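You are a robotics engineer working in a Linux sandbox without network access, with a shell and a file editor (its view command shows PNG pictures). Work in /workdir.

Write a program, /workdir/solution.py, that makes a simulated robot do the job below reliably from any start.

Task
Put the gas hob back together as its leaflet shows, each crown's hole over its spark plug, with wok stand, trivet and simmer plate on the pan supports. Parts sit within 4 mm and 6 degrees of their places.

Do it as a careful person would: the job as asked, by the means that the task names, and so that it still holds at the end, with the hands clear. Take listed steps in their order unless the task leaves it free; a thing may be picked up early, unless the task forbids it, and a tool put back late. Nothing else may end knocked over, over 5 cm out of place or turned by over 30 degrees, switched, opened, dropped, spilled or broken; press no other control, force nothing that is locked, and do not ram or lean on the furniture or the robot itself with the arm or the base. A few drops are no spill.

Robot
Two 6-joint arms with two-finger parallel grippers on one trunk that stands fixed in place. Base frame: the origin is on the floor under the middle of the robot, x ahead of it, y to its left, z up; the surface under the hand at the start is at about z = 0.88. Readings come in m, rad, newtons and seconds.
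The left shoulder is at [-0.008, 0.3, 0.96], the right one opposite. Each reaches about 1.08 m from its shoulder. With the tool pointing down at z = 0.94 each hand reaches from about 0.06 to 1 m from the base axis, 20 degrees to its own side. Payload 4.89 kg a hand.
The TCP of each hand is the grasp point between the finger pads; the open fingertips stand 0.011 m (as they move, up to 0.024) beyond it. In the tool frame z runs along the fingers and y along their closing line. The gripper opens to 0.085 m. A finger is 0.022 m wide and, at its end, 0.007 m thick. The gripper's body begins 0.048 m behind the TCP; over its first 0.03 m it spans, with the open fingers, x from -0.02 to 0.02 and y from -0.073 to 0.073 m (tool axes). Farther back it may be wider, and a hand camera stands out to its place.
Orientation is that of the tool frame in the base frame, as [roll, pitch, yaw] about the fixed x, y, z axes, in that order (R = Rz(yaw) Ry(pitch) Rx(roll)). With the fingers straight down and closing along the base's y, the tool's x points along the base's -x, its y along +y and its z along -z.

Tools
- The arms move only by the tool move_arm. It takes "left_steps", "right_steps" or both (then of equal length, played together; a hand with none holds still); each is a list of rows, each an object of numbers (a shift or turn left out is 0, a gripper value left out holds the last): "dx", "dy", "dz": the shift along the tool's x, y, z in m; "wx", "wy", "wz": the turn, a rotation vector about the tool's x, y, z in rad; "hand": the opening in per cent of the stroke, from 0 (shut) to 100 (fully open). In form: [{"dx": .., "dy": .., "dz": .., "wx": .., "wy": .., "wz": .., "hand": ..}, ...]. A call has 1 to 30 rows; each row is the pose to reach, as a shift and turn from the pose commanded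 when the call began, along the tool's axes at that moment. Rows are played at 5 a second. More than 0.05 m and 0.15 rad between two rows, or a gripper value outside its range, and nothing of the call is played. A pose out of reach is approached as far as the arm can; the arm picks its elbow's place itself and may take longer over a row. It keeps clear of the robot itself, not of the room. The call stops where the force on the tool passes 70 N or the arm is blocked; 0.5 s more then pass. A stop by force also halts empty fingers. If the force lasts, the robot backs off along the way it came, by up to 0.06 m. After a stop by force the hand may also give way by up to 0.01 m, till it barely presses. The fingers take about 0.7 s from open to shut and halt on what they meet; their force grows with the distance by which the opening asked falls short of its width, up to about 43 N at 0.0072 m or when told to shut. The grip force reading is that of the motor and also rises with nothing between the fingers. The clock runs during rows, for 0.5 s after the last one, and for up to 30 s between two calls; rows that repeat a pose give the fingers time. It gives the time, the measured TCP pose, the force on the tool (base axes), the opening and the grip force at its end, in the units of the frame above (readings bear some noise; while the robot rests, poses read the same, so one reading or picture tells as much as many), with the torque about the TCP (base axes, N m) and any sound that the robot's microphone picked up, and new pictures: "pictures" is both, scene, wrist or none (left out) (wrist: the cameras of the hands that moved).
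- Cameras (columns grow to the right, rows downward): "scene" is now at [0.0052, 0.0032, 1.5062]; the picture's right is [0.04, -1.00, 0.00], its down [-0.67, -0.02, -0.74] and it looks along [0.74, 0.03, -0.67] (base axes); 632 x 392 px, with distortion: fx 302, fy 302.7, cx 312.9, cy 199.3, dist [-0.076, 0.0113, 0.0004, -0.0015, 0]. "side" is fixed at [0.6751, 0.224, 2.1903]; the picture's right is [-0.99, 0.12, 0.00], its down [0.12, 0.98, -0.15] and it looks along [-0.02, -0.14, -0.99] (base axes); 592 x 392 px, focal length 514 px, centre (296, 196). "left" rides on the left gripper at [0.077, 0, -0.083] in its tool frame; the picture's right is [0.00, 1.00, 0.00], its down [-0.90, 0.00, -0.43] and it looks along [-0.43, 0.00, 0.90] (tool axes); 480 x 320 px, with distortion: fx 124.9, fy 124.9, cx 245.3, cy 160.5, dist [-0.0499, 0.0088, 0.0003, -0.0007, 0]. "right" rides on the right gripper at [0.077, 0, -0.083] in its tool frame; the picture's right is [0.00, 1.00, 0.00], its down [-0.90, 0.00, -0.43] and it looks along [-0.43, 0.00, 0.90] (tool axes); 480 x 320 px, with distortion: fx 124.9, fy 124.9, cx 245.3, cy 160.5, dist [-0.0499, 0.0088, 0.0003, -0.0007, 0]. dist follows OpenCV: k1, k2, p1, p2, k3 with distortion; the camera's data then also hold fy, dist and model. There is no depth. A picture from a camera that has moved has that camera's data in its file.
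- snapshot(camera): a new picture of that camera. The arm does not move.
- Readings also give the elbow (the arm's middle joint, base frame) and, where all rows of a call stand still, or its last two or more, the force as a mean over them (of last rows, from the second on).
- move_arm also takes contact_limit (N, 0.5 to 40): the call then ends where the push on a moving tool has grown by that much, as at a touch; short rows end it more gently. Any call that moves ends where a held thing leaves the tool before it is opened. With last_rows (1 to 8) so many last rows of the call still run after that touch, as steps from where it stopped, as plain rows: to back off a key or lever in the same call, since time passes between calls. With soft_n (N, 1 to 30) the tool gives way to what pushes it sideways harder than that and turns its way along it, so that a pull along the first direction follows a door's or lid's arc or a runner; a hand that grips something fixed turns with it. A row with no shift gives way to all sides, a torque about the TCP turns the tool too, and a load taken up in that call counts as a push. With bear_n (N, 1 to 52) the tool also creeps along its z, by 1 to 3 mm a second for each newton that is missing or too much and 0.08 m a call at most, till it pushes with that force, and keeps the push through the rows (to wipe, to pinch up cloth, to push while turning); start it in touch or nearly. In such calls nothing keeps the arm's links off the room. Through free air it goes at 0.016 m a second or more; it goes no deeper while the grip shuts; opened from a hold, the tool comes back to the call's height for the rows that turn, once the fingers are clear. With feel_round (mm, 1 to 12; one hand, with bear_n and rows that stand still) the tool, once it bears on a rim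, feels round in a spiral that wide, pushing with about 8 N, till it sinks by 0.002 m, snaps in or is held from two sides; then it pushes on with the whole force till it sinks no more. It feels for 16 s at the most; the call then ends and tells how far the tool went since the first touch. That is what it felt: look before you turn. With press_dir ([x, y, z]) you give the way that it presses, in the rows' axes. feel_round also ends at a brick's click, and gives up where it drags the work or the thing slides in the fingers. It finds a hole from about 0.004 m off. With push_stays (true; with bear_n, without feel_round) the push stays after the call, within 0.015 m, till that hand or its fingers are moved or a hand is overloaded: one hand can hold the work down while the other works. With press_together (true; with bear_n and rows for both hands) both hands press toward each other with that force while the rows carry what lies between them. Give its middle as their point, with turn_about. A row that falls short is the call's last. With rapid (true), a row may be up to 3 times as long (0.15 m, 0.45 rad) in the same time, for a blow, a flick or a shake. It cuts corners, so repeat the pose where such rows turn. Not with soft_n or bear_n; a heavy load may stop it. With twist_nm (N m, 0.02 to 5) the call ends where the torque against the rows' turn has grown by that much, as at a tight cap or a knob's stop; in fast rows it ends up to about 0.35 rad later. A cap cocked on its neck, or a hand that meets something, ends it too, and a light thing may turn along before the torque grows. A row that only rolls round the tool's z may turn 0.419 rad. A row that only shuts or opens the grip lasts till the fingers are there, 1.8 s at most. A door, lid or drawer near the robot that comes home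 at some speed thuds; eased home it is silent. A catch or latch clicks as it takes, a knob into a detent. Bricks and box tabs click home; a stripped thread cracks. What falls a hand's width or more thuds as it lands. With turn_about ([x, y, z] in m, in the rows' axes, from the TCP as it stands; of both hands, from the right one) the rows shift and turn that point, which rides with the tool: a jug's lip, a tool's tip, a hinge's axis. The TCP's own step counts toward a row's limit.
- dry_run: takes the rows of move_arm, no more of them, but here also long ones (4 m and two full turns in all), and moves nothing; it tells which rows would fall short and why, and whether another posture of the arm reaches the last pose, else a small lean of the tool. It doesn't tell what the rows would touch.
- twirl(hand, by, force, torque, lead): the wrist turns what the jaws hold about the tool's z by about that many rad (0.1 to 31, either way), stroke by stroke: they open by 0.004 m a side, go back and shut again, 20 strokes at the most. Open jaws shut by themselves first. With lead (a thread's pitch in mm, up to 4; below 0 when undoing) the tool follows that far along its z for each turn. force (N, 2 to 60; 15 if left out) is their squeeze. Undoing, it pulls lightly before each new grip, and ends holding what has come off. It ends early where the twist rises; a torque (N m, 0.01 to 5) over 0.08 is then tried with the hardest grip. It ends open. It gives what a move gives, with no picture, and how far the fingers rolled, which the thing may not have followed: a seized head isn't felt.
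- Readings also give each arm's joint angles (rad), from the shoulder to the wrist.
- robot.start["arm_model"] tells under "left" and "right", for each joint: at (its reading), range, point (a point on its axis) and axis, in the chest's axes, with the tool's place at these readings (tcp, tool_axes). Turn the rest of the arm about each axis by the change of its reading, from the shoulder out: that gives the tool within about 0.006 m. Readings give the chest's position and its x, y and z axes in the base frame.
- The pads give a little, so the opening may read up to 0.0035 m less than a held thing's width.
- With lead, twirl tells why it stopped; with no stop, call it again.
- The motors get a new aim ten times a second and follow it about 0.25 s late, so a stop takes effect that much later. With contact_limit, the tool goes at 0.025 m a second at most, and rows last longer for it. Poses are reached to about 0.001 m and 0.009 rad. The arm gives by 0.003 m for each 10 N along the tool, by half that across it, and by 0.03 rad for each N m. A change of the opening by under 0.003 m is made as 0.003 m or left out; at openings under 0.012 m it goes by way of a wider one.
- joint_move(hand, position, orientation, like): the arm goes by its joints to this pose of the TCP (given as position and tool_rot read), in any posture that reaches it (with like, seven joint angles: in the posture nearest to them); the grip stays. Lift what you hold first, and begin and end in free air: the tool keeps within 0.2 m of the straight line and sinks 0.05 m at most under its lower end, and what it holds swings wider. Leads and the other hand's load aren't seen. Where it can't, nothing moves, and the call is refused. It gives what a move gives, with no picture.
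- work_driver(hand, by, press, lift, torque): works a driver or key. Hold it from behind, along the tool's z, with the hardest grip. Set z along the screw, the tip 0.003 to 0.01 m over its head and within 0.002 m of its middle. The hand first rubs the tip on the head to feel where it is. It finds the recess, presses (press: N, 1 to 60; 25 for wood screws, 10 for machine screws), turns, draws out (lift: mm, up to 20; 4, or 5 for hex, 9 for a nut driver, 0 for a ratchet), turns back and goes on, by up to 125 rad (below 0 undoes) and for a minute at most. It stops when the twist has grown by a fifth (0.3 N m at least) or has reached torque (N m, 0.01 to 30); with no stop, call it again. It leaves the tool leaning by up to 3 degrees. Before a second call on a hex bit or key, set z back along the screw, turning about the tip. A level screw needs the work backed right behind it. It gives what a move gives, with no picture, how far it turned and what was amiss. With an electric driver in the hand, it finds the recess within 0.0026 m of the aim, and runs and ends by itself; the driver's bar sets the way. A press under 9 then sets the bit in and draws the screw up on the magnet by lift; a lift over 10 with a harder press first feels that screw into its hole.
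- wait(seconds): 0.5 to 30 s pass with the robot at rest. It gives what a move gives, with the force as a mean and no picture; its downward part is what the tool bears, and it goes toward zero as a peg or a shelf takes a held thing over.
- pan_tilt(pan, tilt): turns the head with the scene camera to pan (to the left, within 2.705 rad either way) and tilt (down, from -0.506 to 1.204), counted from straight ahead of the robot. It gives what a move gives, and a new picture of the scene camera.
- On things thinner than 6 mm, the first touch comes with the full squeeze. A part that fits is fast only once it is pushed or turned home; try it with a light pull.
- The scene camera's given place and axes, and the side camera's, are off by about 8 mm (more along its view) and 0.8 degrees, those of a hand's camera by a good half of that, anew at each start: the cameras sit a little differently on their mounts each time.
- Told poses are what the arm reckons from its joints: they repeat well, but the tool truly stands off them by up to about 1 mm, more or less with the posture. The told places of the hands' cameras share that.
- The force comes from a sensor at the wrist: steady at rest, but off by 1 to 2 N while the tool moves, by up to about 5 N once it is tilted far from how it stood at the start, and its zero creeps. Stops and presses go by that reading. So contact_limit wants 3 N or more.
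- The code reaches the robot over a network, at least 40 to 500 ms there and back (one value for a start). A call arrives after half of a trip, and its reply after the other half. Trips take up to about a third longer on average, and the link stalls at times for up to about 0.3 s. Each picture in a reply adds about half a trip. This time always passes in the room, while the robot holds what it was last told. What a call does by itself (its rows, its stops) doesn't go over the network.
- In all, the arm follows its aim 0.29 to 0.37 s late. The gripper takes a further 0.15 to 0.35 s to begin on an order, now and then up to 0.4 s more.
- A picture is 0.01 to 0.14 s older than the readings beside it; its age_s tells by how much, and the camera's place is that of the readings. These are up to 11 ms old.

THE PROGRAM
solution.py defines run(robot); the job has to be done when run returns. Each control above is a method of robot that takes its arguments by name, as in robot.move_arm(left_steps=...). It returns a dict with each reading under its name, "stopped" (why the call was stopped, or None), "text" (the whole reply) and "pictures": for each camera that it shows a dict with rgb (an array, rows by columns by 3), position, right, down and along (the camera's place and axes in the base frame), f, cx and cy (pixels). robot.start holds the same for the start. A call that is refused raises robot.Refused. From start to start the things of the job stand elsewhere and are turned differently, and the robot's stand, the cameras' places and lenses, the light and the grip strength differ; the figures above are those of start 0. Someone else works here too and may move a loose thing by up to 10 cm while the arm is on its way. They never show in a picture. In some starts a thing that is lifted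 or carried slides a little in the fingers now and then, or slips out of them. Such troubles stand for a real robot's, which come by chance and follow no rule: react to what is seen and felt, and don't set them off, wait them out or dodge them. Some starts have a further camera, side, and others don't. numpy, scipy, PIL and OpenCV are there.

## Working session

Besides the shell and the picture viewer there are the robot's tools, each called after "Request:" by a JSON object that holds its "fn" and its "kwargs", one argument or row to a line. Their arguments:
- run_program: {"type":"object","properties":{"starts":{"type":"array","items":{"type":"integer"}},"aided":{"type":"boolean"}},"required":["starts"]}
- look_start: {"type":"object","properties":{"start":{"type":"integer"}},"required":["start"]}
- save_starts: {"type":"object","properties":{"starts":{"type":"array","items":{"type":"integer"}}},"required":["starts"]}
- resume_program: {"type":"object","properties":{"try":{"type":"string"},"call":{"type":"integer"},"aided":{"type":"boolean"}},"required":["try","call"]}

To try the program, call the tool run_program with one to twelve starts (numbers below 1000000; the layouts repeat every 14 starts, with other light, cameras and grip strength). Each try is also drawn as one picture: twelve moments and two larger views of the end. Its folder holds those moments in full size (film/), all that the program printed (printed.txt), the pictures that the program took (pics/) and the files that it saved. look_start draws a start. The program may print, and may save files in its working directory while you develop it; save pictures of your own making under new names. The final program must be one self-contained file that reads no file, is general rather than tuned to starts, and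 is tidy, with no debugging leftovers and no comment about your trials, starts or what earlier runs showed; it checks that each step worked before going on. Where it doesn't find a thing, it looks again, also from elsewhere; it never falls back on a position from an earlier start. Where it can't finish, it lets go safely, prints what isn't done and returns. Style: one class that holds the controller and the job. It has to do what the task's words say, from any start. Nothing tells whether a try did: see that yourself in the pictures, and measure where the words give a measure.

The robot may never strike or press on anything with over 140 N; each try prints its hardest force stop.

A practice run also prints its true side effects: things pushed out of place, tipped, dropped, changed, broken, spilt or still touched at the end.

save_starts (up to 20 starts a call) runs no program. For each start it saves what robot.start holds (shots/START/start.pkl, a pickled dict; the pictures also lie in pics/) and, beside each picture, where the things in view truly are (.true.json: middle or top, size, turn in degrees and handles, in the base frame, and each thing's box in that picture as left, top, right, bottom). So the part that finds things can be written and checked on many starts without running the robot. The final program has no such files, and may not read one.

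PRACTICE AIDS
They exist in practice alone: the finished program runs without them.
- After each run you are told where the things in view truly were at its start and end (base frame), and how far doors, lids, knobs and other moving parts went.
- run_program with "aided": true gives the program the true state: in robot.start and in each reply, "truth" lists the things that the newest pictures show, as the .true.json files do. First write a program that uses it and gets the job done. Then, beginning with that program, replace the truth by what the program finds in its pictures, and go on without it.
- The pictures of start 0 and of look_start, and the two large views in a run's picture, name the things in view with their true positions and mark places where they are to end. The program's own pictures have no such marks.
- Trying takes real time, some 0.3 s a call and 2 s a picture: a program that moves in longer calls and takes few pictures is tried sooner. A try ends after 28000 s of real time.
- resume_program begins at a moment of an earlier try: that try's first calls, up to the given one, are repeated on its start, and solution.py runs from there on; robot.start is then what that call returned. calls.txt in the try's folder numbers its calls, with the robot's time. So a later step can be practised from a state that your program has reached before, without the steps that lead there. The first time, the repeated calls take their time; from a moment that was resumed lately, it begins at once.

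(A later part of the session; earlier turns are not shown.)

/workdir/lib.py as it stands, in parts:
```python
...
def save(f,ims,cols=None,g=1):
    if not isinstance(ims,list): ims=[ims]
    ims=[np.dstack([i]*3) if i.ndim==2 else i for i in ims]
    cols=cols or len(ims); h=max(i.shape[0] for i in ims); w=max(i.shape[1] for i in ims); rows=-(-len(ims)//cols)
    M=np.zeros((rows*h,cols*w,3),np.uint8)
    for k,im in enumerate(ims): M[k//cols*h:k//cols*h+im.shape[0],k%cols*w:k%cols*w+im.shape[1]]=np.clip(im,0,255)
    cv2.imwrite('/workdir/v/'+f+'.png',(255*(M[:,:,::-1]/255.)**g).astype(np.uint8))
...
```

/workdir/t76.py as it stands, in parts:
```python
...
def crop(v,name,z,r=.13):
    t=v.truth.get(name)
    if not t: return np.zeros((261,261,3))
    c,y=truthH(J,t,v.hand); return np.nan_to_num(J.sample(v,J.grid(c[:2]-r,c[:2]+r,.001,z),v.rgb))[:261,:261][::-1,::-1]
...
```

Request:
{"fn": "run_program", "kwargs": {
  "starts": [1067,1068,1069,1070,1071,1072,1073,1074,1075,1076],
  "aided": false
}}

```text
start 1067: the program ran to its end; ended at 1133 s after 413 calls; force stops 0; side effects: none; picture: runs/073_start1067/film.png
truly, at the start (base frame, m): medium burner crown middle [0.918, 0.201, 0.889], turned -25.0 degrees; medium burner cap middle [0.809, 0.038, 0.882], turned -90.0 degrees; wok burner crown middle [0.577, 0.379, 0.891], turned -72.0 degrees; wok centre cap middle [0.574, 0.165, 0.882], turned -90.0 degrees; wok burner ring middle [0.577, 0.077, 0.883], turned -90.0 degrees; large burner crown middle [0.795, 0.194, 0.889], turned -153.0 degrees; large burner cap middle [0.722, 0.067, 0.882], turned -90.0 degrees; small burner crown middle [0.552, 0.238, 0.89], turned 2.0 degrees; small burner cap middle [0.839, 0.098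, 0.882], turned -90.0 degrees; left pan support middle [1.031, -0.18, 1.077], turned -89.0 degrees; right pan support middle [1.031, -0.46, 1.078], turned -90.0 degrees; wok stand middle [0.361, 0.353, 0.901], turned -81.0 degrees; brass trivet middle [0.436, 0.096, 0.888], turned -91.0 degrees; simmer plate middle [0.351, 0.171, 0.89], turned 131.0 degrees; medium burner knob middle [0.533, -0.29, 0.896], turned to 0.0 degrees (shut 0.0, open 270.0); wok burner knob middle [0.533, -0.35, 0.896], turned to 0.0 degrees (shut 0.0, open 270.0)
truly, at the end (base frame, m): medium burner crown middle [0.858, -0.14, 0.9], turned -28.0 degrees; medium burner cap middle [0.857, -0.139, 0.91], turned -90.0 degrees; wok burner crown middle [0.656, -0.126, 0.904], turned -87.0 degrees; wok centre cap middle [0.655, -0.127, 0.916], turned -90.0 degrees; wok burner ring middle [0.655, -0.126, 0.916], turned -88.0 degrees; large burner crown middle [0.854, -0.453, 0.9], turned -18.0 degrees; large burner cap middle [0.853, -0.452, 0.91], turned -95.0 degrees; small burner crown middle [0.653, -0.452, 0.897], turned -16.0 degrees; small burner cap middle [0.654, -0.452, 0.908], turned -90.0 degrees; left pan support middle [0.756, -0.169, 0.909], turned -91.0 degrees; right pan support middle [0.755, -0.452, 0.907], turned -90.0 degrees; wok stand middle [0.657, -0.121, 0.947], turned -90.0 degrees; brass trivet middle [0.653, -0.452, 0.933], turned -90.0 degrees; simmer plate middle [0.845, -0.444, 0.934], turned -89.0 degrees; large burner knob middle [0.533, -0.47, 0.896], turned to 0.0 degrees (shut 0.0, open 270.0); small burner knob middle [0.533, -0.41, 0.896], turned to 0.0 degrees (shut 0.0, open 270.0)
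truly, parts that move: medium burner knob turns from 0 (shut) to 270 (open) degrees: 0 at the start, 0 to 0 on the way, 0 at the end; wok burner knob turns from 0 (shut) to 270 (open) degrees: 0 at the start, 0 to 0 on the way, 0 at the end; large burner knob turns from 0 (shut) to 270 (open) degrees: 0 at the start, 0 to 0 on the way, 0 at the end; small burner knob turns from 0 (shut) to 270 (open) degrees: 0 at the start, 0 to 0 on the way, 0 at the end; top pan unit pan drawer slides from 0 (shut) to 475 (open) mm: 0 at the start, 0 to 0 on the way, 0 at the end; gas cock turns from 90 (shut) to 0 (open) degrees: 90 at the start, 90 to 90 on the way, 90 at the end; kettle lid turns from 0 (shut) to 82 (open) degrees: -0 at the start, -0 to -0 on the way, -0 at the end
Setback with the medium crown at 240 s: the medium crown is not in the fingers
The hob is back together.

start 1068: the program ran to its end; ended at 1199 s after 420 calls; force stops 0; side effects: none; picture: runs/073_start1068/film.png
truly, at the start (base frame, m): medium burner crown middle [0.887, 0.215, 0.889], turned 175.0 degrees; medium burner cap middle [0.809, 0.038, 0.882], turned -90.0 degrees; wok burner crown middle [0.673, 0.347, 0.891], turned -90.0 degrees; wok centre cap middle [0.557, 0.308, 0.882], turned 149.0 degrees; wok burner ring middle [0.605, 0.082, 0.883], turned -93.0 degrees; large burner crown middle [0.795, 0.193, 0.889], turned -153.0 degrees; large burner cap middle [0.738, 0.087, 0.882], turned -90.0 degrees; small burner crown middle [0.544, 0.223, 0.89], turned 8.0 degrees; small burner cap middle [0.839, 0.098, 0.882], turned -90.0 degrees; left pan support middle [1.031, -0.18, 1.077], turned -89.0 degrees; right pan support middle [1.031, -0.461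, 1.078], turned -90.0 degrees; wok stand middle [0.407, 0.341, 0.901], turned -84.0 degrees; brass trivet middle [0.453, 0.117, 0.888], turned -77.0 degrees; simmer plate middle [0.359, 0.192, 0.89], turned 132.0 degrees; soap bar middle [0.66, 0.243, 0.893], turned -36.0 degrees; medium burner knob middle [0.533, -0.29, 0.896], turned to 0.0 degrees (shut 0.0, open 270.0)
truly, at the end (base frame, m): medium burner crown middle [0.856, -0.14, 0.9], turned -28.0 degrees; medium burner cap middle [0.856, -0.14, 0.91], turned -90.0 degrees; wok burner crown middle [0.655, -0.126, 0.904], turned -88.0 degrees; wok centre cap middle [0.655, -0.127, 0.915], turned 149.0 degrees; wok burner ring middle [0.655, -0.126, 0.916], turned -94.0 degrees; large burner crown middle [0.854, -0.453, 0.9], turned -18.0 degrees; large burner cap middle [0.854, -0.452, 0.91], turned -82.0 degrees; small burner crown middle [0.653, -0.452, 0.897], turned -16.0 degrees; small burner cap middle [0.652, -0.453, 0.908], turned -90.0 degrees; left pan support middle [0.755, -0.169, 0.909], turned -91.0 degrees; right pan support middle [0.754, -0.452, 0.907], turned -90.0 degrees; wok stand middle [0.657, -0.12, 0.947], turned -92.0 degrees; brass trivet middle [0.654, -0.452, 0.933], turned -90.0 degrees; simmer plate middle [0.845, -0.444, 0.934], turned -89.0 degrees; large burner knob middle [0.533, -0.47, 0.896], turned to 0.0 degrees (shut 0.0, open 270.0); small burner knob middle [0.533, -0.41, 0.896], turned to 0.0 degrees (shut 0.0, open 270.0)
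truly, parts that move: medium burner knob turns from 0 (shut) to 270 (open) degrees: 0 at the start, 0 to 0 on the way, 0 at the end; large burner knob turns from 0 (shut) to 270 (open) degrees: 0 at the start, 0 to 0 on the way, 0 at the end; small burner knob turns from 0 (shut) to 270 (open) degrees: 0 at the start, 0 to 0 on the way, 0 at the end; wok burner knob turns from 0 (shut) to 270 (open) degrees: 0 at the start, 0 to 0 on the way, 0 at the end; top pan unit pan drawer slides from 0 (shut) to 475 (open) mm: 0 at the start, 0 to 0 on the way, 0 at the end; gas cock turns from 90 (shut) to 0 (open) degrees: 90 at the start, 90 to 90 on the way, 90 at the end; kettle lid turns from 0 (shut) to 82 (open) degrees: -0 at the start, -0 to -0 on the way, -0 at the end
The hob is back together.

start 1069: the program ran to its end; ended at 1374 s after 495 calls; force stops 0; side effects: none; picture: runs/073_start1069/film.png
truly, at the start (base frame, m): medium burner crown middle [0.918, 0.26, 0.889], turned 97.0 degrees; medium burner cap middle [0.809, 0.088, 0.882], turned -90.0 degrees; wok burner crown middle [0.651, 0.408, 0.891], turned -82.0 degrees; wok centre cap middle [0.613, 0.21, 0.882], turned -90.0 degrees; wok burner ring middle [0.615, 0.122, 0.883], turned -90.0 degrees; large burner crown middle [0.795, 0.243, 0.889], turned -153.0 degrees; large burner cap middle [0.738, 0.137, 0.882], turned -90.0 degrees; small burner crown middle [0.545, 0.292, 0.89], turned -4.0 degrees; small burner cap middle [0.839, 0.148, 0.882], turned -90.0 degrees; left pan support middle [1.031, -0.13, 1.077], turned -89.0 degrees; right pan support middle [1.031, -0.411, 1.078], turned -90.0 degrees; wok stand middle [0.477, 0.415, 0.901], turned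 -88.0 degrees; brass trivet middle [0.46, 0.176, 0.888], turned -78.0 degrees; simmer plate middle [0.367, 0.281, 0.89], turned 146.0 degrees; medium burner knob middle [0.533, -0.24, 0.896], turned to 0.0 degrees (shut 0.0, open 270.0); wok burner knob middle [0.533, -0.3, 0.896], turned to 0.0 degrees (shut 0.0, open 270.0)
truly, at the end (base frame, m): medium burner crown middle [0.856, -0.09, 0.9], turned -28.0 degrees; medium burner cap middle [0.856, -0.09, 0.91], turned -91.0 degrees; wok burner crown middle [0.656, -0.076, 0.904], turned -89.0 degrees; wok centre cap middle [0.656, -0.077, 0.915], turned -88.0 degrees; wok burner ring middle [0.656, -0.077, 0.916], turned -90.0 degrees; large burner crown middle [0.853, -0.403, 0.9], turned -19.0 degrees; large burner cap middle [0.854, -0.402, 0.91], turned -96.0 degrees; small burner crown middle [0.653, -0.403, 0.897], turned -16.0 degrees; small burner cap middle [0.653, -0.403, 0.908], turned -90.0 degrees; left pan support middle [0.755, -0.119, 0.909], turned -91.0 degrees; right pan support middle [0.754, -0.403, 0.907], turned -90.0 degrees; wok stand middle [0.658, -0.071, 0.947], turned -91.0 degrees; brass trivet middle [0.653, -0.403, 0.933], turned -91.0 degrees; simmer plate middle [0.845, -0.395, 0.934], turned -89.0 degrees; large burner knob middle [0.533, -0.42, 0.896], turned to 0.0 degrees (shut 0.0, open 270.0); small burner knob middle [0.533, -0.36, 0.896], turned to 0.0 degrees (shut 0.0, open 270.0)
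truly, parts that move: medium burner knob turns from 0 (shut) to 270 (open) degrees: 0 at the start, 0 to 0 on the way, 0 at the end; wok burner knob turns from 0 (shut) to 270 (open) degrees: 0 at the start, 0 to 0 on the way, 0 at the end; large burner knob turns from 0 (shut) to 270 (open) degrees: 0 at the start, 0 to 0 on the way, 0 at the end; small burner knob turns from 0 (shut) to 270 (open) degrees: 0 at the start, 0 to 0 on the way, 0 at the end; top pan unit pan drawer slides from 0 (shut) to 475 (open) mm: 0 at the start, 0 to 0 on the way, 0 at the end; gas cock turns from 90 (shut) to 0 (open) degrees: 90 at the start, 90 to 90 on the way, 90 at the end; kettle lid turns from 0 (shut) to 82 (open) degrees: -0 at the start, -0 to -0 on the way, -0 at the end; kettle switch turns from 0 (shut) to 14 (open) degrees: 0 at the start, 0 to 0 on the way, 0 at the end
Setback with the simmer plate at 1030 s: the simmer plate is not in the fingers
The hob is back together.

start 1070: the program ran to its end; ended at 1609 s after 578 calls; force stops 0; side effects: none; picture: runs/073_start1070/film.png
truly, at the start (base frame, m): medium burner crown middle [0.918, 0.237, 0.889], turned -117.0 degrees; medium burner cap middle [0.809, 0.038, 0.882], turned -90.0 degrees; wok burner crown middle [0.673, 0.347, 0.891], turned -90.0 degrees; wok centre cap middle [0.613, 0.16, 0.882], turned -90.0 degrees; wok burner ring middle [0.615, 0.072, 0.883], turned -90.0 degrees; large burner crown middle [0.795, 0.193, 0.889], turned -153.0 degrees; large burner cap middle [0.738, 0.087, 0.882], turned -90.0 degrees; small burner crown middle [0.544, 0.208, 0.89], turned 4.0 degrees; small burner cap middle [0.839, 0.098, 0.882], turned -90.0 degrees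; left pan support middle [1.031, -0.18, 1.077], turned -89.0 degrees; right pan support middle [1.031, -0.461, 1.078], turned -90.0 degrees; wok stand middle [0.377, 0.352, 0.901], turned -83.0 degrees; brass trivet middle [0.451, 0.118, 0.888], turned -91.0 degrees; simmer plate middle [0.376, 0.21, 0.89], turned 150.0 degrees; medium burner knob middle [0.533, -0.29, 0.896], turned to 0.0 degrees (shut 0.0, open 270.0); wok burner knob middle [0.533, -0.35, 0.896], turned to 0.0 degrees (shut 0.0, open 270.0)
truly, at the end (base frame, m): medium burner crown middle [0.858, -0.139, 0.9], turned -28.0 degrees; medium burner cap middle [0.857, -0.139, 0.91], turned -90.0 degrees; wok burner crown middle [0.656, -0.127, 0.904], turned -91.0 degrees; wok centre cap middle [0.656, -0.127, 0.915], turned -123.0 degrees; wok burner ring middle [0.656, -0.126, 0.916], turned -90.0 degrees; large burner crown middle [0.854, -0.453, 0.9], turned -19.0 degrees; large burner cap middle [0.855, -0.451, 0.91], turned -79.0 degrees; small burner crown middle [0.654, -0.453, 0.897], turned -15.0 degrees; small burner cap middle [0.654, -0.452, 0.908], turned -91.0 degrees; left pan support middle [0.756, -0.168, 0.909], turned -91.0 degrees; right pan support middle [0.755, -0.452, 0.907], turned -90.0 degrees; wok stand middle [0.657, -0.12, 0.947], turned -91.0 degrees; brass trivet middle [0.654, -0.453, 0.933], turned -89.0 degrees; simmer plate middle [0.846, -0.443, 0.934], turned -90.0 degrees; large burner knob middle [0.533, -0.47, 0.896], turned to 0.0 degrees (shut 0.0, open 270.0); small burner knob middle [0.533, -0.41, 0.896], turned to 0.0 degrees (shut 0.0, open 270.0)
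truly, parts that move: medium burner knob turns from 0 (shut) to 270 (open) degrees: 0 at the start, 0 to 0 on the way, 0 at the end; wok burner knob turns from 0 (shut) to 270 (open) degrees: 0 at the start, 0 to 0 on the way, 0 at the end; large burner knob turns from 0 (shut) to 270 (open) degrees: 0 at the start, 0 to 0 on the way, 0 at the end; small burner knob turns from 0 (shut) to 270 (open) degrees: 0 at the start, 0 to 0 on the way, 0 at the end; top pan unit pan drawer slides from 0 (shut) to 475 (open) mm: 0 at the start, 0 to 0 on the way, 0 at the end; gas cock turns from 90 (shut) to 0 (open) degrees: 90 at the start, 90 to 90 on the way, 90 at the end; kettle switch turns from 0 (shut) to 14 (open) degrees: 0 at the start, 0 to 0 on the way, 0 at the end
Setback with the small crown at 213 s: the small crown does not go down
Setback with the wok ring at 581 s: the wok ring does not go down
Setback with the wok cap at 757 s: the wok cap is not in the fingers
Setback with the wok cap at 796 s: the wok cap is not in the fingers
Setback with the simmer plate at 1350 s: the simmer plate is not in the fingers
Setback with the simmer plate at 1504 s: the simmer plate is not in the fingers
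The hob is back together.

start 1071: the program ran to its end; ended at 1224 s after 404 calls; force stops 0; side effects: none; picture: runs/073_start1071/film.png
truly, at the start (base frame, m): medium burner crown middle [0.91, 0.28, 0.889], turned 3.0 degrees; medium burner cap middle [0.809, 0.088, 0.882], turned -90.0 degrees; wok burner crown middle [0.656, 0.42, 0.891], turned -95.0 degrees; wok centre cap middle [0.607, 0.211, 0.882], turned -92.0 degrees; wok burner ring middle [0.606, 0.123, 0.883], turned -92.0 degrees; large burner crown middle [0.795, 0.244, 0.889], turned -153.0 degrees; large burner cap middle [0.738, 0.137, 0.882], turned -90.0 degrees; small burner crown middle [0.552, 0.284, 0.89], turned -15.0 degrees; small burner cap middle [0.839, 0.148, 0.882], turned -90.0 degrees; left pan support middle [1.031, -0.13, 1.077], turned -89.0 degrees; right pan support middle [1.031, -0.41, 1.078], turned -90.0 degrees; wok stand middle [0.424, 0.396, 0.901], turned -91.0 degrees; brass trivet middle [0.438, 0.148, 0.888], turned -95.0 degrees; simmer plate middle [0.393, 0.259, 0.89], turned 160.0 degrees; hood fan switch middle [0.614, -0.176, 1.609], slid to 0.0 (shut 0.0, open 0.028); hood light switch middle [0.614, -0.276, 1.609], slid to 0.0 (shut 0.0, open 0.028)
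truly, at the end (base frame, m): medium burner crown middle [0.856, -0.09, 0.9], turned -28.0 degrees; medium burner cap middle [0.856, -0.089, 0.91], turned -90.0 degrees; wok burner crown middle [0.655, -0.077, 0.904], turned -88.0 degrees; wok centre cap middle [0.655, -0.077, 0.915], turned -92.0 degrees; wok burner ring middle [0.655, -0.077, 0.916], turned -92.0 degrees; large burner crown middle [0.853, -0.403, 0.9], turned -20.0 degrees; large burner cap middle [0.855, -0.402, 0.91], turned -97.0 degrees; small burner crown middle [0.654, -0.403, 0.897], turned -16.0 degrees; small burner cap middle [0.653, -0.403, 0.908], turned -91.0 degrees; left pan support middle [0.755, -0.118, 0.909], turned -91.0 degrees; right pan support middle [0.755, -0.402, 0.907], turned -90.0 degrees; wok stand middle [0.658, -0.071, 0.947], turned -91.0 degrees; brass trivet middle [0.654, -0.402, 0.933], turned -89.0 degrees; simmer plate middle [0.847, -0.393, 0.934], turned -89.0 degrees; large burner knob middle [0.533, -0.42, 0.896], turned to 0.0 degrees (shut 0.0, open 270.0); small burner knob middle [0.533, -0.36, 0.896], turned to 0.0 degrees (shut 0.0, open 270.0)
truly, parts that move: hood fan switch slides from 0 (shut) to 28 (open) mm: 0 at the start, 0 to 0 on the way, 0 at the end; hood light switch slides from 0 (shut) to 28 (open) mm: 0 at the start, 0 to 0 on the way, 0 at the end; large burner knob turns from 0 (shut) to 270 (open) degrees: 0 at the start, 0 to 0 on the way, 0 at the end; small burner knob turns from 0 (shut) to 270 (open) degrees: 0 at the start, 0 to 0 on the way, 0 at the end; medium burner knob turns from 0 (shut) to 270 (open) degrees: 0 at the start, 0 to 0 on the way, 0 at the end; wok burner knob turns from 0 (shut) to 270 (open) degrees: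 0 at the start, 0 to 0 on the way, 0 at the end; top pan unit pan drawer slides from 0 (shut) to 475 (open) mm: 0 at the start, 0 to 0 on the way, 0 at the end; gas cock turns from 90 (shut) to 0 (open) degrees: 90 at the start, 90 to 90 on the way, 90 at the end
Setback with the wok stand at 1149 s: the wok stand has been moved
The hob is back together.

start 1072: the program ran to its end; ended at 1135 s after 397 calls; force stops 0; side effects: none; picture: runs/073_start1072/film.png
truly, at the start (base frame, m): medium burner crown middle [0.921, 0.173, 0.889], turned 114.0 degrees; medium burner cap middle [0.809, -0.062, 0.882], turned -90.0 degrees; wok burner crown middle [0.672, 0.247, 0.891], turned -90.0 degrees; wok centre cap middle [0.541, 0.272, 0.882], turned -73.0 degrees; wok burner ring middle [0.608, -0.02, 0.883], turned -92.0 degrees; large burner crown middle [0.808, 0.095, 0.889], turned -162.0 degrees; large burner cap middle [0.738, -0.013, 0.882], turned -90.0 degrees; small burner crown middle [0.531, 0.151, 0.89], turned 0.0 degrees; small burner cap middle [0.839, -0.002, 0.882], turned -90.0 degrees; left pan support middle [1.031, -0.28, 1.077], turned -89.0 degrees; right pan support middle [1.031, -0.56, 1.078], turned -90.0 degrees; wok stand middle [0.406, 0.244, 0.901], turned -92.0 degrees; brass trivet middle [0.44, 0.002, 0.888], turned -91.0 degrees; simmer plate middle [0.369, 0.091, 0.89], turned 134.0 degrees; hob leaflet middle [0.509, 0.485, 1.014], turned -7.0 degrees; soap bar middle [0.659, 0.143, 0.893], turned -36.0 degrees
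truly, at the end (base frame, m): medium burner crown middle [0.856, -0.24, 0.9], turned -28.0 degrees; medium burner cap middle [0.856, -0.239, 0.91], turned -90.0 degrees; wok burner crown middle [0.655, -0.227, 0.904], turned -87.0 degrees; wok centre cap middle [0.655, -0.227, 0.915], turned -73.0 degrees; wok burner ring middle [0.655, -0.226, 0.916], turned -92.0 degrees; large burner crown middle [0.854, -0.553, 0.9], turned -17.0 degrees; large burner cap middle [0.854, -0.552, 0.91], turned -81.0 degrees; small burner crown middle [0.653, -0.552, 0.897], turned -16.0 degrees; small burner cap middle [0.653, -0.552, 0.908], turned -90.0 degrees; left pan support middle [0.755, -0.267, 0.909], turned -90.0 degrees; right pan support middle [0.754, -0.552, 0.907], turned -90.0 degrees; wok stand middle [0.657, -0.22, 0.947], turned -91.0 degrees; brass trivet middle [0.654, -0.552, 0.933], turned -91.0 degrees; simmer plate middle [0.846, -0.544, 0.934], turned -89.0 degrees; large burner knob middle [0.533, -0.57, 0.896], turned to 0.0 degrees (shut 0.0, open 270.0); small burner knob middle [0.533, -0.51, 0.896], turned to 0.0 degrees (shut 0.0, open 270.0)
truly, parts that move: large burner knob turns from 0 (shut) to 270 (open) degrees: 0 at the start, 0 to 0 on the way, 0 at the end; small burner knob turns from 0 (shut) to 270 (open) degrees: 0 at the start, 0 to 0 on the way, 0 at the end; medium burner knob turns from 0 (shut) to 270 (open) degrees: 0 at the start, 0 to 0 on the way, 0 at the end; wok burner knob turns from 0 (shut) to 270 (open) degrees: 0 at the start, 0 to 0 on the way, 0 at the end; top pan unit pan drawer slides from 0 (shut) to 475 (open) mm: 0 at the start, 0 to 0 on the way, 0 at the end; gas cock turns from 90 (shut) to 0 (open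) degrees: 90 at the start, 90 to 90 on the way, 90 at the end; kettle lid turns from 0 (shut) to 82 (open) degrees: -0 at the start, -0 to -0 on the way, -0 at the end
The hob is back together.

start 1073: the program ran to its end; ended at 1227 s after 408 calls; force stops 0; side effects: none; picture: runs/073_start1073/film.png
truly, at the start (base frame, m): medium burner crown middle [0.898, -0.476, 0.889], turned 47.0 degrees; medium burner cap middle [0.705, -0.51, 0.882], turned -135.0 degrees; wok burner crown middle [0.849, -0.167, 0.891], turned -136.0 degrees; wok centre cap middle [0.764, -0.09, 0.882], turned 25.0 degrees; wok burner ring middle [0.592, -0.348, 0.883], turned -135.0 degrees; large burner crown middle [0.809, -0.392, 0.889], turned 158.0 degrees; large burner cap middle [0.689, -0.425, 0.882], turned -135.0 degrees; small burner crown middle [0.658, -0.219, 0.89], turned -43.0 degrees; small burner cap middle [0.769, -0.488, 0.882], turned -135.0 degrees; left pan support middle [0.709, -0.821, 1.077], turned -134.0 degrees; right pan support middle [0.51, -1.019, 1.078], turned -135.0 degrees; wok stand middle [0.622, 0.031, 0.901], turned -136.0 degrees; brass trivet middle [0.518, -0.21, 0.888], turned -139.0 degrees; simmer plate middle [0.519, -0.093, 0.89], turned 108.0 degrees; hood fan switch middle [0.38, -0.558, 1.609], slid to 0.0 (shut 0.0, open 0.028); grease filter middle [0.556, -0.617, 1.547], turned -135.0 degrees
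truly, at the end (base frame, m): medium burner crown middle [0.613, -0.669, 0.9], turned -74.0 degrees; medium burner cap middle [0.614, -0.669, 0.91], turned -134.0 degrees; wok burner crown middle [0.48, -0.517, 0.904], turned -133.0 degrees; wok centre cap middle [0.48, -0.518, 0.916], turned 25.0 degrees; wok burner ring middle [0.481, -0.517, 0.917], turned -135.0 degrees; large burner crown middle [0.39, -0.888, 0.9], turned -65.0 degrees; large burner cap middle [0.392, -0.888, 0.91], turned -140.0 degrees; small burner crown middle [0.248, -0.747, 0.897], turned -60.0 degrees; small burner cap middle [0.249, -0.747, 0.908], turned -137.0 degrees; left pan support middle [0.521, -0.618, 0.909], turned -135.0 degrees; right pan support middle [0.32, -0.818, 0.907], turned -135.0 degrees; wok stand middle [0.486, -0.515, 0.947], turned -135.0 degrees; brass trivet middle [0.249, -0.747, 0.933], turned -135.0 degrees; simmer plate middle [0.39, -0.876, 0.934], turned -134.0 degrees; medium burner knob middle [0.278, -0.547, 0.896], turned to 0.0 degrees (shut 0.0, open 270.0); wok burner knob middle [0.236, -0.589, 0.896], turned to 0.0 degrees (shut 0.0, open 270.0)
truly, parts that move: hood fan switch slides from 0 (shut) to 28 (open) mm: 0 at the start, 0 to 0 on the way, 0 at the end; medium burner knob turns from 0 (shut) to 270 (open) degrees: 0 at the start, 0 to 0 on the way, 0 at the end; wok burner knob turns from 0 (shut) to 270 (open) degrees: 0 at the start, 0 to 0 on the way, 0 at the end; large burner knob turns from 0 (shut) to 270 (open) degrees: 0 at the start, 0 to 0 on the way, 0 at the end; small burner knob turns from 0 (shut) to 270 (open) degrees: 0 at the start, 0 to 0 on the way, 0 at the end; top pan unit pan drawer slides from 0 (shut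) to 475 (open) mm: 0 at the start, 0 to 0 on the way, 0 at the end; kettle lid turns from 0 (shut) to 82 (open) degrees: -0 at the start, -0 to -0 on the way, -0 at the end; gas cock turns from 90 (shut) to 0 (open) degrees: 90 at the start, 90 to 90 on the way, 90 at the end
Setback with the small cap at 398 s: the small cap is not in the fingers
Setback with the small cap at 435 s: the small cap is not in the fingers
The hob is back together.

start 1074: the program ran to its end; ended at 1230 s after 417 calls; force stops 0; side effects: none; picture: runs/073_start1074/film.png
truly, at the start (base frame, m): medium burner crown middle [0.918, 0.195, 0.889], turned 89.0 degrees; medium burner cap middle [0.809, 0.038, 0.882], turned -90.0 degrees; wok burner crown middle [0.673, 0.347, 0.891], turned -90.0 degrees; wok centre cap middle [0.529, 0.383, 0.882], turned 31.0 degrees; wok burner ring middle [0.609, 0.086, 0.883], turned -93.0 degrees; large burner crown middle [0.795, 0.193, 0.889], turned -153.0 degrees; large burner cap middle [0.738, 0.087, 0.882], turned -90.0 degrees; small burner crown middle [0.555, 0.237, 0.89], turned 25.0 degrees; small burner cap middle [0.839, 0.098, 0.882], turned -90.0 degrees; left pan support middle [1.031, -0.18, 1.077], turned -89.0 degrees; right pan support middle [1.031, -0.461, 1.078], turned -90.0 degrees; wok stand middle [0.38, 0.353, 0.901], turned -78.0 degrees; brass trivet middle [0.468, 0.101, 0.888], turned -99.0 degrees; simmer plate middle [0.392, 0.2, 0.89], turned 117.0 degrees; soap bar middle [0.66, 0.243, 0.893], turned -36.0 degrees
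truly, at the end (base frame, m): medium burner crown middle [0.856, -0.14, 0.9], turned -28.0 degrees; medium burner cap middle [0.856, -0.139, 0.91], turned -90.0 degrees; wok burner crown middle [0.655, -0.128, 0.904], turned -88.0 degrees; wok centre cap middle [0.655, -0.128, 0.915], turned 31.0 degrees; wok burner ring middle [0.655, -0.128, 0.916], turned -93.0 degrees; large burner crown middle [0.854, -0.453, 0.9], turned -18.0 degrees; large burner cap middle [0.855, -0.452, 0.91], turned -80.0 degrees; small burner crown middle [0.654, -0.452, 0.897], turned -16.0 degrees; small burner cap middle [0.654, -0.452, 0.908], turned -90.0 degrees; left pan support middle [0.756, -0.169, 0.909], turned -90.0 degrees; right pan support middle [0.755, -0.451, 0.907], turned -90.0 degrees; wok stand middle [0.658, -0.12, 0.947], turned -91.0 degrees; brass trivet middle [0.654, -0.452, 0.933], turned -90.0 degrees; simmer plate middle [0.846, -0.443, 0.934], turned -89.0 degrees; large burner knob middle [0.533, -0.47, 0.896], turned to 0.0 degrees (shut 0.0, open 270.0); small burner knob middle [0.533, -0.41, 0.896], turned to 0.0 degrees (shut 0.0, open 270.0)
truly, parts that move: large burner knob turns from 0 (shut) to 270 (open) degrees: 0 at the start, 0 to 0 on the way, 0 at the end; small burner knob turns from 0 (shut) to 270 (open) degrees: 0 at the start, 0 to 0 on the way, 0 at the end; medium burner knob turns from 0 (shut) to 270 (open) degrees: 0 at the start, 0 to 0 on the way, 0 at the end; wok burner knob turns from 0 (shut) to 270 (open) degrees: 0 at the start, 0 to 0 on the way, 0 at the end; top pan unit pan drawer slides from 0 (shut) to 475 (open) mm: 0 at the start, 0 to 0 on the way, 0 at the end; gas cock turns from 90 (shut) to 0 (open)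 degrees: 90 at the start, 90 to 90 on the way, 90 at the end; kettle lid turns from 0 (shut) to 82 (open) degrees: -0 at the start, -0 to -0 on the way, -0 at the end
The hob is back together.

start 1075: the program ran to its end; ended at 1239 s after 442 calls; force stops 0; side effects: none; picture: runs/073_start1075/film.png
truly, at the start (base frame, m): medium burner crown middle [0.911, 0.252, 0.889], turned -14.0 degrees; medium burner cap middle [0.809, 0.088, 0.882], turned -90.0 degrees; wok burner crown middle [0.664, 0.415, 0.891], turned -92.0 degrees; wok centre cap middle [0.541, 0.36, 0.882], turned -41.0 degrees; wok burner ring middle [0.587, 0.13, 0.883], turned -100.0 degrees; large burner crown middle [0.795, 0.244, 0.889], turned -153.0 degrees; large burner cap middle [0.738, 0.137, 0.882], turned -90.0 degrees; small burner crown middle [0.531, 0.285, 0.89], turned -2.0 degrees; small burner cap middle [0.839, 0.148, 0.882], turned -90.0 degrees; left pan support middle [1.031, -0.13, 1.077], turned -89.0 degrees; right pan support middle [1.031, -0.41, 1.078], turned -90.0 degrees; wok stand middle [0.41, 0.42, 0.901], turned -90.0 degrees; brass trivet middle [0.422, 0.19, 0.888], turned -55.0 degrees; simmer plate middle [0.358, 0.292, 0.89], turned 142.0 degrees; hood fan switch middle [0.614, -0.176, 1.609], slid to 0.0 (shut 0.0, open 0.028); hood light switch middle [0.614, -0.276, 1.609], slid to 0.0 (shut 0.0, open 0.028)
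truly, at the end (base frame, m): medium burner crown middle [0.858, -0.09, 0.9], turned -28.0 degrees; medium burner cap middle [0.857, -0.09, 0.91], turned -90.0 degrees; wok burner crown middle [0.656, -0.076, 0.904], turned -88.0 degrees; wok centre cap middle [0.656, -0.076, 0.916], turned -41.0 degrees; wok burner ring middle [0.656, -0.076, 0.916], turned -100.0 degrees; large burner crown middle [0.854, -0.403, 0.9], turned -20.0 degrees; large burner cap middle [0.855, -0.402, 0.91], turned -99.0 degrees; small burner crown middle [0.653, -0.402, 0.897], turned -15.0 degrees; small burner cap middle [0.654, -0.402, 0.908], turned -90.0 degrees; left pan support middle [0.756, -0.119, 0.909], turned -91.0 degrees; right pan support middle [0.755, -0.402, 0.907], turned -90.0 degrees; wok stand middle [0.657, -0.071, 0.947], turned -91.0 degrees; brass trivet middle [0.654, -0.403, 0.933], turned -90.0 degrees; simmer plate middle [0.846, -0.393, 0.934], turned -89.0 degrees; large burner knob middle [0.533, -0.42, 0.896], turned to 0.0 degrees (shut 0.0, open 270.0); hob leaflet middle [0.511, 0.643, 1.014], turned -7.0 degrees
truly, parts that move: hood fan switch slides from 0 (shut) to 28 (open) mm: 0 at the start, 0 to 0 on the way, 0 at the end; hood light switch slides from 0 (shut) to 28 (open) mm: 0 at the start, 0 to 0 on the way, 0 at the end; large burner knob turns from 0 (shut) to 270 (open) degrees: 0 at the start, 0 to 0 on the way, 0 at the end; small burner knob turns from 0 (shut) to 270 (open) degrees: 0 at the start, 0 to 0 on the way, 0 at the end; medium burner knob turns from 0 (shut) to 270 (open) degrees: 0 at the start, 0 to 0 on the way, 0 at the end; wok burner knob turns from 0 (shut) to 270 (open) degrees: 0 at the start, 0 to 0 on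 the way, 0 at the end; top pan unit pan drawer slides from 0 (shut) to 475 (open) mm: 0 at the start, 0 to 0 on the way, 0 at the end; gas cock turns from 90 (shut) to 0 (open) degrees: 90 at the start, 90 to 90 on the way, 90 at the end
Setback with the wok crown at 100 s: the wok crown is not in the fingers
The hob is back together.

start 1076: the program ran to its end; ended at 1062 s after 377 calls; force stops 0; side effects: none; picture: runs/073_start1076/film.png
truly, at the start (base frame, m): medium burner crown middle [0.921, -0.469, 0.889], turned -113.0 degrees; medium burner cap middle [0.705, -0.51, 0.882], turned -135.0 degrees; wok burner crown middle [0.827, -0.195, 0.891], turned -135.0 degrees; wok centre cap middle [0.744, -0.087, 0.882], turned 145.0 degrees; wok burner ring middle [0.592, -0.348, 0.883], turned -135.0 degrees; large burner crown middle [0.805, -0.39, 0.889], turned 162.0 degrees; large burner cap middle [0.689, -0.425, 0.882], turned -135.0 degrees; small burner crown middle [0.671, -0.176, 0.89], turned -30.0 degrees; small burner cap middle [0.769, -0.488, 0.882], turned -135.0 degrees; left pan support middle [0.709, -0.821, 1.077], turned -134.0 degrees; right pan support middle [0.51, -1.019, 1.078], turned -135.0 degrees; wok stand middle [0.638, 0.007, 0.901], turned -132.0 degrees; brass trivet middle [0.528, -0.208, 0.888], turned -129.0 degrees; simmer plate middle [0.511, -0.095, 0.89], turned 87.0 degrees; hood fan switch middle [0.38, -0.558, 1.609], slid to 0.0 (shut 0.0, open 0.028); hood light switch middle [0.31, -0.629, 1.609], slid to 0.0 (shut 0.0, open 0.028)
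truly, at the end (base frame, m): medium burner crown middle [0.614, -0.669, 0.9], turned -72.0 degrees; medium burner cap middle [0.613, -0.669, 0.91], turned -135.0 degrees; wok burner crown middle [0.479, -0.518, 0.904], turned -132.0 degrees; wok centre cap middle [0.48, -0.518, 0.915], turned 145.0 degrees; wok burner ring middle [0.48, -0.517, 0.916], turned -134.0 degrees; large burner crown middle [0.389, -0.889, 0.9], turned -65.0 degrees; large burner cap middle [0.391, -0.889, 0.91], turned -143.0 degrees; small burner crown middle [0.25, -0.746, 0.897], turned -61.0 degrees; small burner cap middle [0.251, -0.745, 0.908], turned -135.0 degrees; left pan support middle [0.521, -0.619, 0.909], turned -136.0 degrees; right pan support middle [0.321, -0.819, 0.907], turned -135.0 degrees; wok stand middle [0.485, -0.515, 0.947], turned -135.0 degrees; brass trivet middle [0.249, -0.749, 0.933], turned -136.0 degrees; simmer plate middle [0.391, -0.877, 0.934], turned -134.0 degrees; medium burner knob middle [0.278, -0.547, 0.896], turned to 0.0 degrees (shut 0.0, open 270.0); wok burner knob middle [0.236, -0.589, 0.896], turned to 0.0 degrees (shut 0.0, open 270.0)
truly, parts that move: hood fan switch slides from 0 (shut) to 28 (open) mm: 0 at the start, 0 to 0 on the way, 0 at the end; hood light switch slides from 0 (shut) to 28 (open) mm: 0 at the start, 0 to 0 on the way, 0 at the end; medium burner knob turns from 0 (shut) to 270 (open) degrees: 0 at the start, 0 to 0 on the way, 0 at the end; wok burner knob turns from 0 (shut) to 270 (open) degrees: 0 at the start, 0 to 0 on the way, 0 at the end; large burner knob turns from 0 (shut) to 270 (open) degrees: 0 at the start, 0 to 0 on the way, 0 at the end; small burner knob turns from 0 (shut) to 270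 (open) degrees: 0 at the start, 0 to 0 on the way, 0 at the end; top pan unit pan drawer slides from 0 (shut) to 475 (open) mm: 0 at the start, 0 to 0 on the way, 0 at the end; gas cock turns from 90 (shut) to 0 (open) degrees: 90 at the start, 90 to 90 on the way, 90 at the end
Setback with the large crown at 251 s: stopped in row 3 (right hand): the held thing left the tool; the commanded pose is now the measured one
The hob is back together.
```

```bash
cd /workdir && python - <<'EOF'
from PIL import Image, ImageDraw
import glob
D=sorted(glob.glob('runs/073_start*')); im=Image.new('RGB',(480*4,300*3))
for k,d in enumerate(D):
    F=sorted(glob.glob(d+'/film/*')); F=[f for f in F if f.endswith(('png','jpg'))]
    x=Image.open(d+'/film.png').convert('RGB').crop((960,400,1280,600)).resize((480,300),Image.LANCZOS) if not F else Image.open(F[min(11,len(F)-1)]).convert('RGB').resize((480,300),Image.LANCZOS)
    x=x.point(lambda v:int(255*(v/255)**.7)); ImageDraw.Draw(x).text((4,4),d[-4:],fill=(255,0,0)); im.paste(x,(480*(k%4),300*(k//4)))
im.save('sheet.png'); print(F)
EOF
for d in runs/073_start*; do cmp -s solution.py $d/solution.py && echo -n "same "; done; echo; cmp solution.py final_073.py && head -5 solution.py && grep -c "^class " solution.py; grep -n -i -E "note\(|pickle|truth|open\(|workdir" solution.py; grep -c -E "not in the fingers|left the tool" runs/073_start*/printed.txt
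```

```text
['runs/073_start1076/film/00_0s.png', 'runs/073_start1076/film/01_36s.png', 'runs/073_start1076/film/02_65s.png', 'runs/073_start1076/film/03_118s.png', 'runs/073_start1076/film/04_178s.png', 'runs/073_start1076/film/05_258s.png', 'runs/073_start1076/film/06_326s.png', 'runs/073_start1076/film/07_460s.png', 'runs/073_start1076/film/08_634s.png', 'runs/073_start1076/film/09_828s.png', 'runs/073_start1076/film/10_919s.png', 'runs/073_start1076/film/11_1062s.png']
same same same same same same same same same same 
"""Puts the gas hob back together: crowns, caps, pan supports, then the accessories.

Places are given in the hob's frame: the origin is on the counter under the middle of the
glass, x points to the back, y to the left and z up. Lengths are in m, angles in rad.
"""
1
runs/073_start1067/printed.txt:1
runs/073_start1068/printed.txt:0
runs/073_start1069/printed.txt:1
runs/073_start1070/printed.txt:4
runs/073_start1071/printed.txt:0
runs/073_start1072/printed.txt:0
runs/073_start1073/printed.txt:2
runs/073_start1074/printed.txt:0
runs/073_start1075/printed.txt:1
runs/073_start1076/printed.txt:1
```

View /workdir/sheet.png

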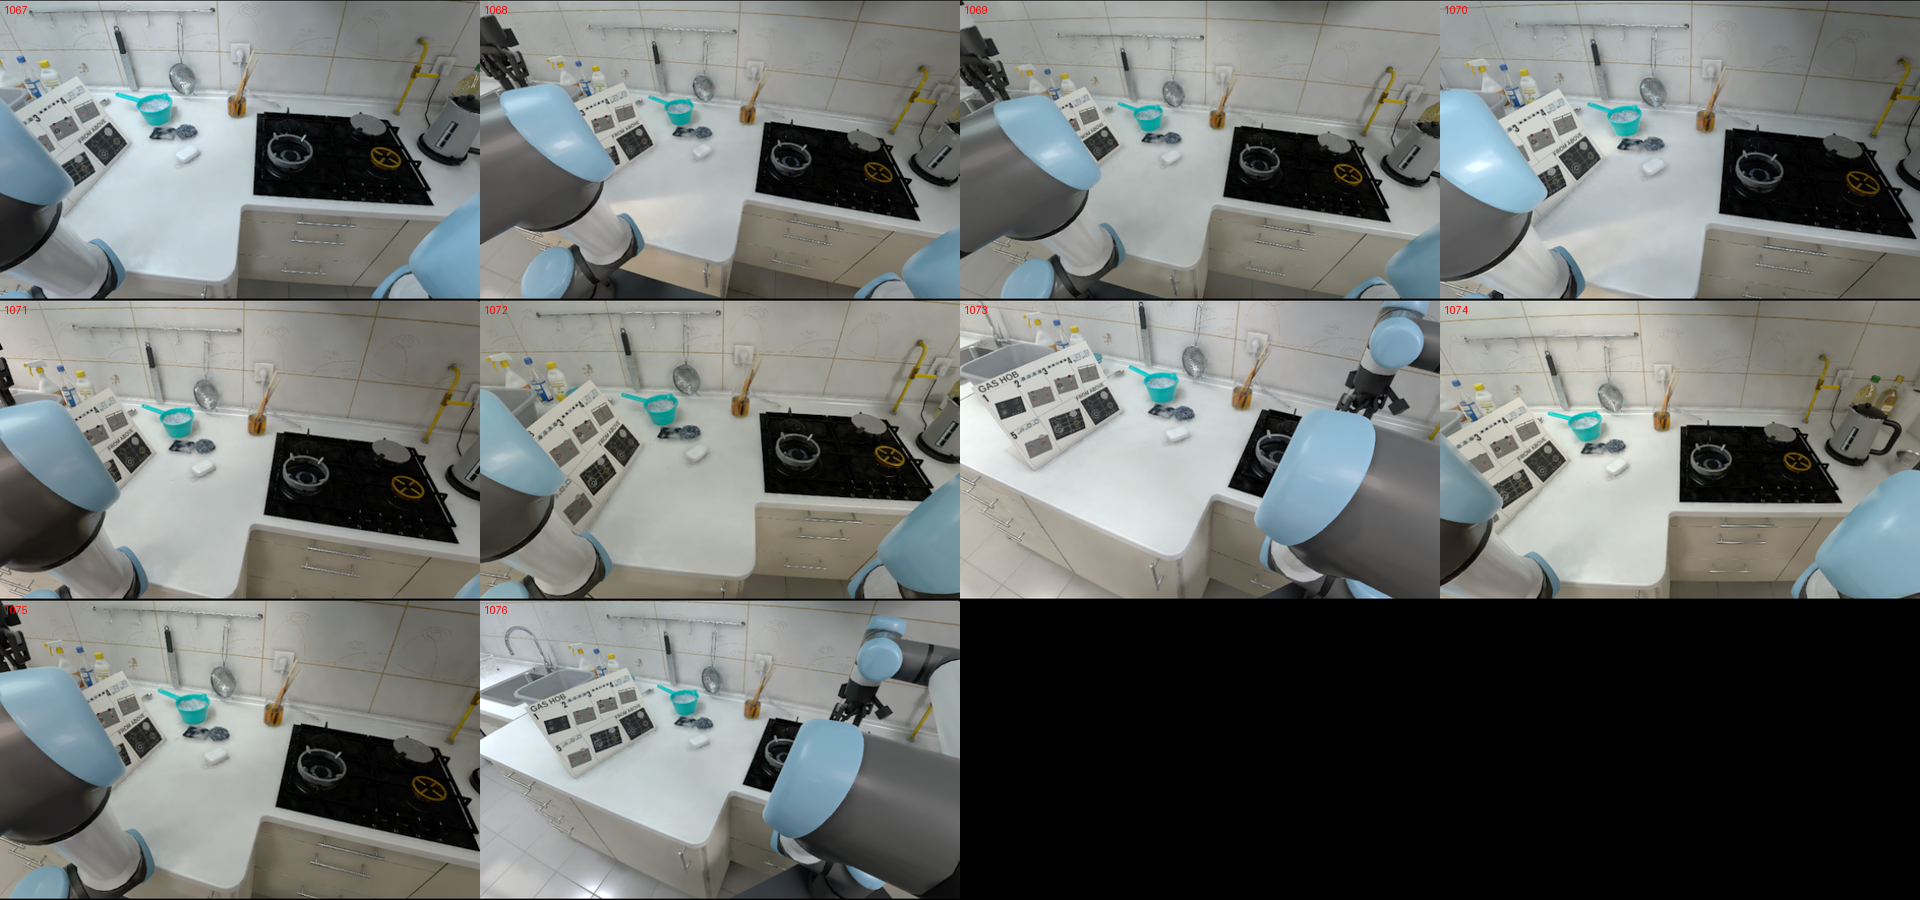

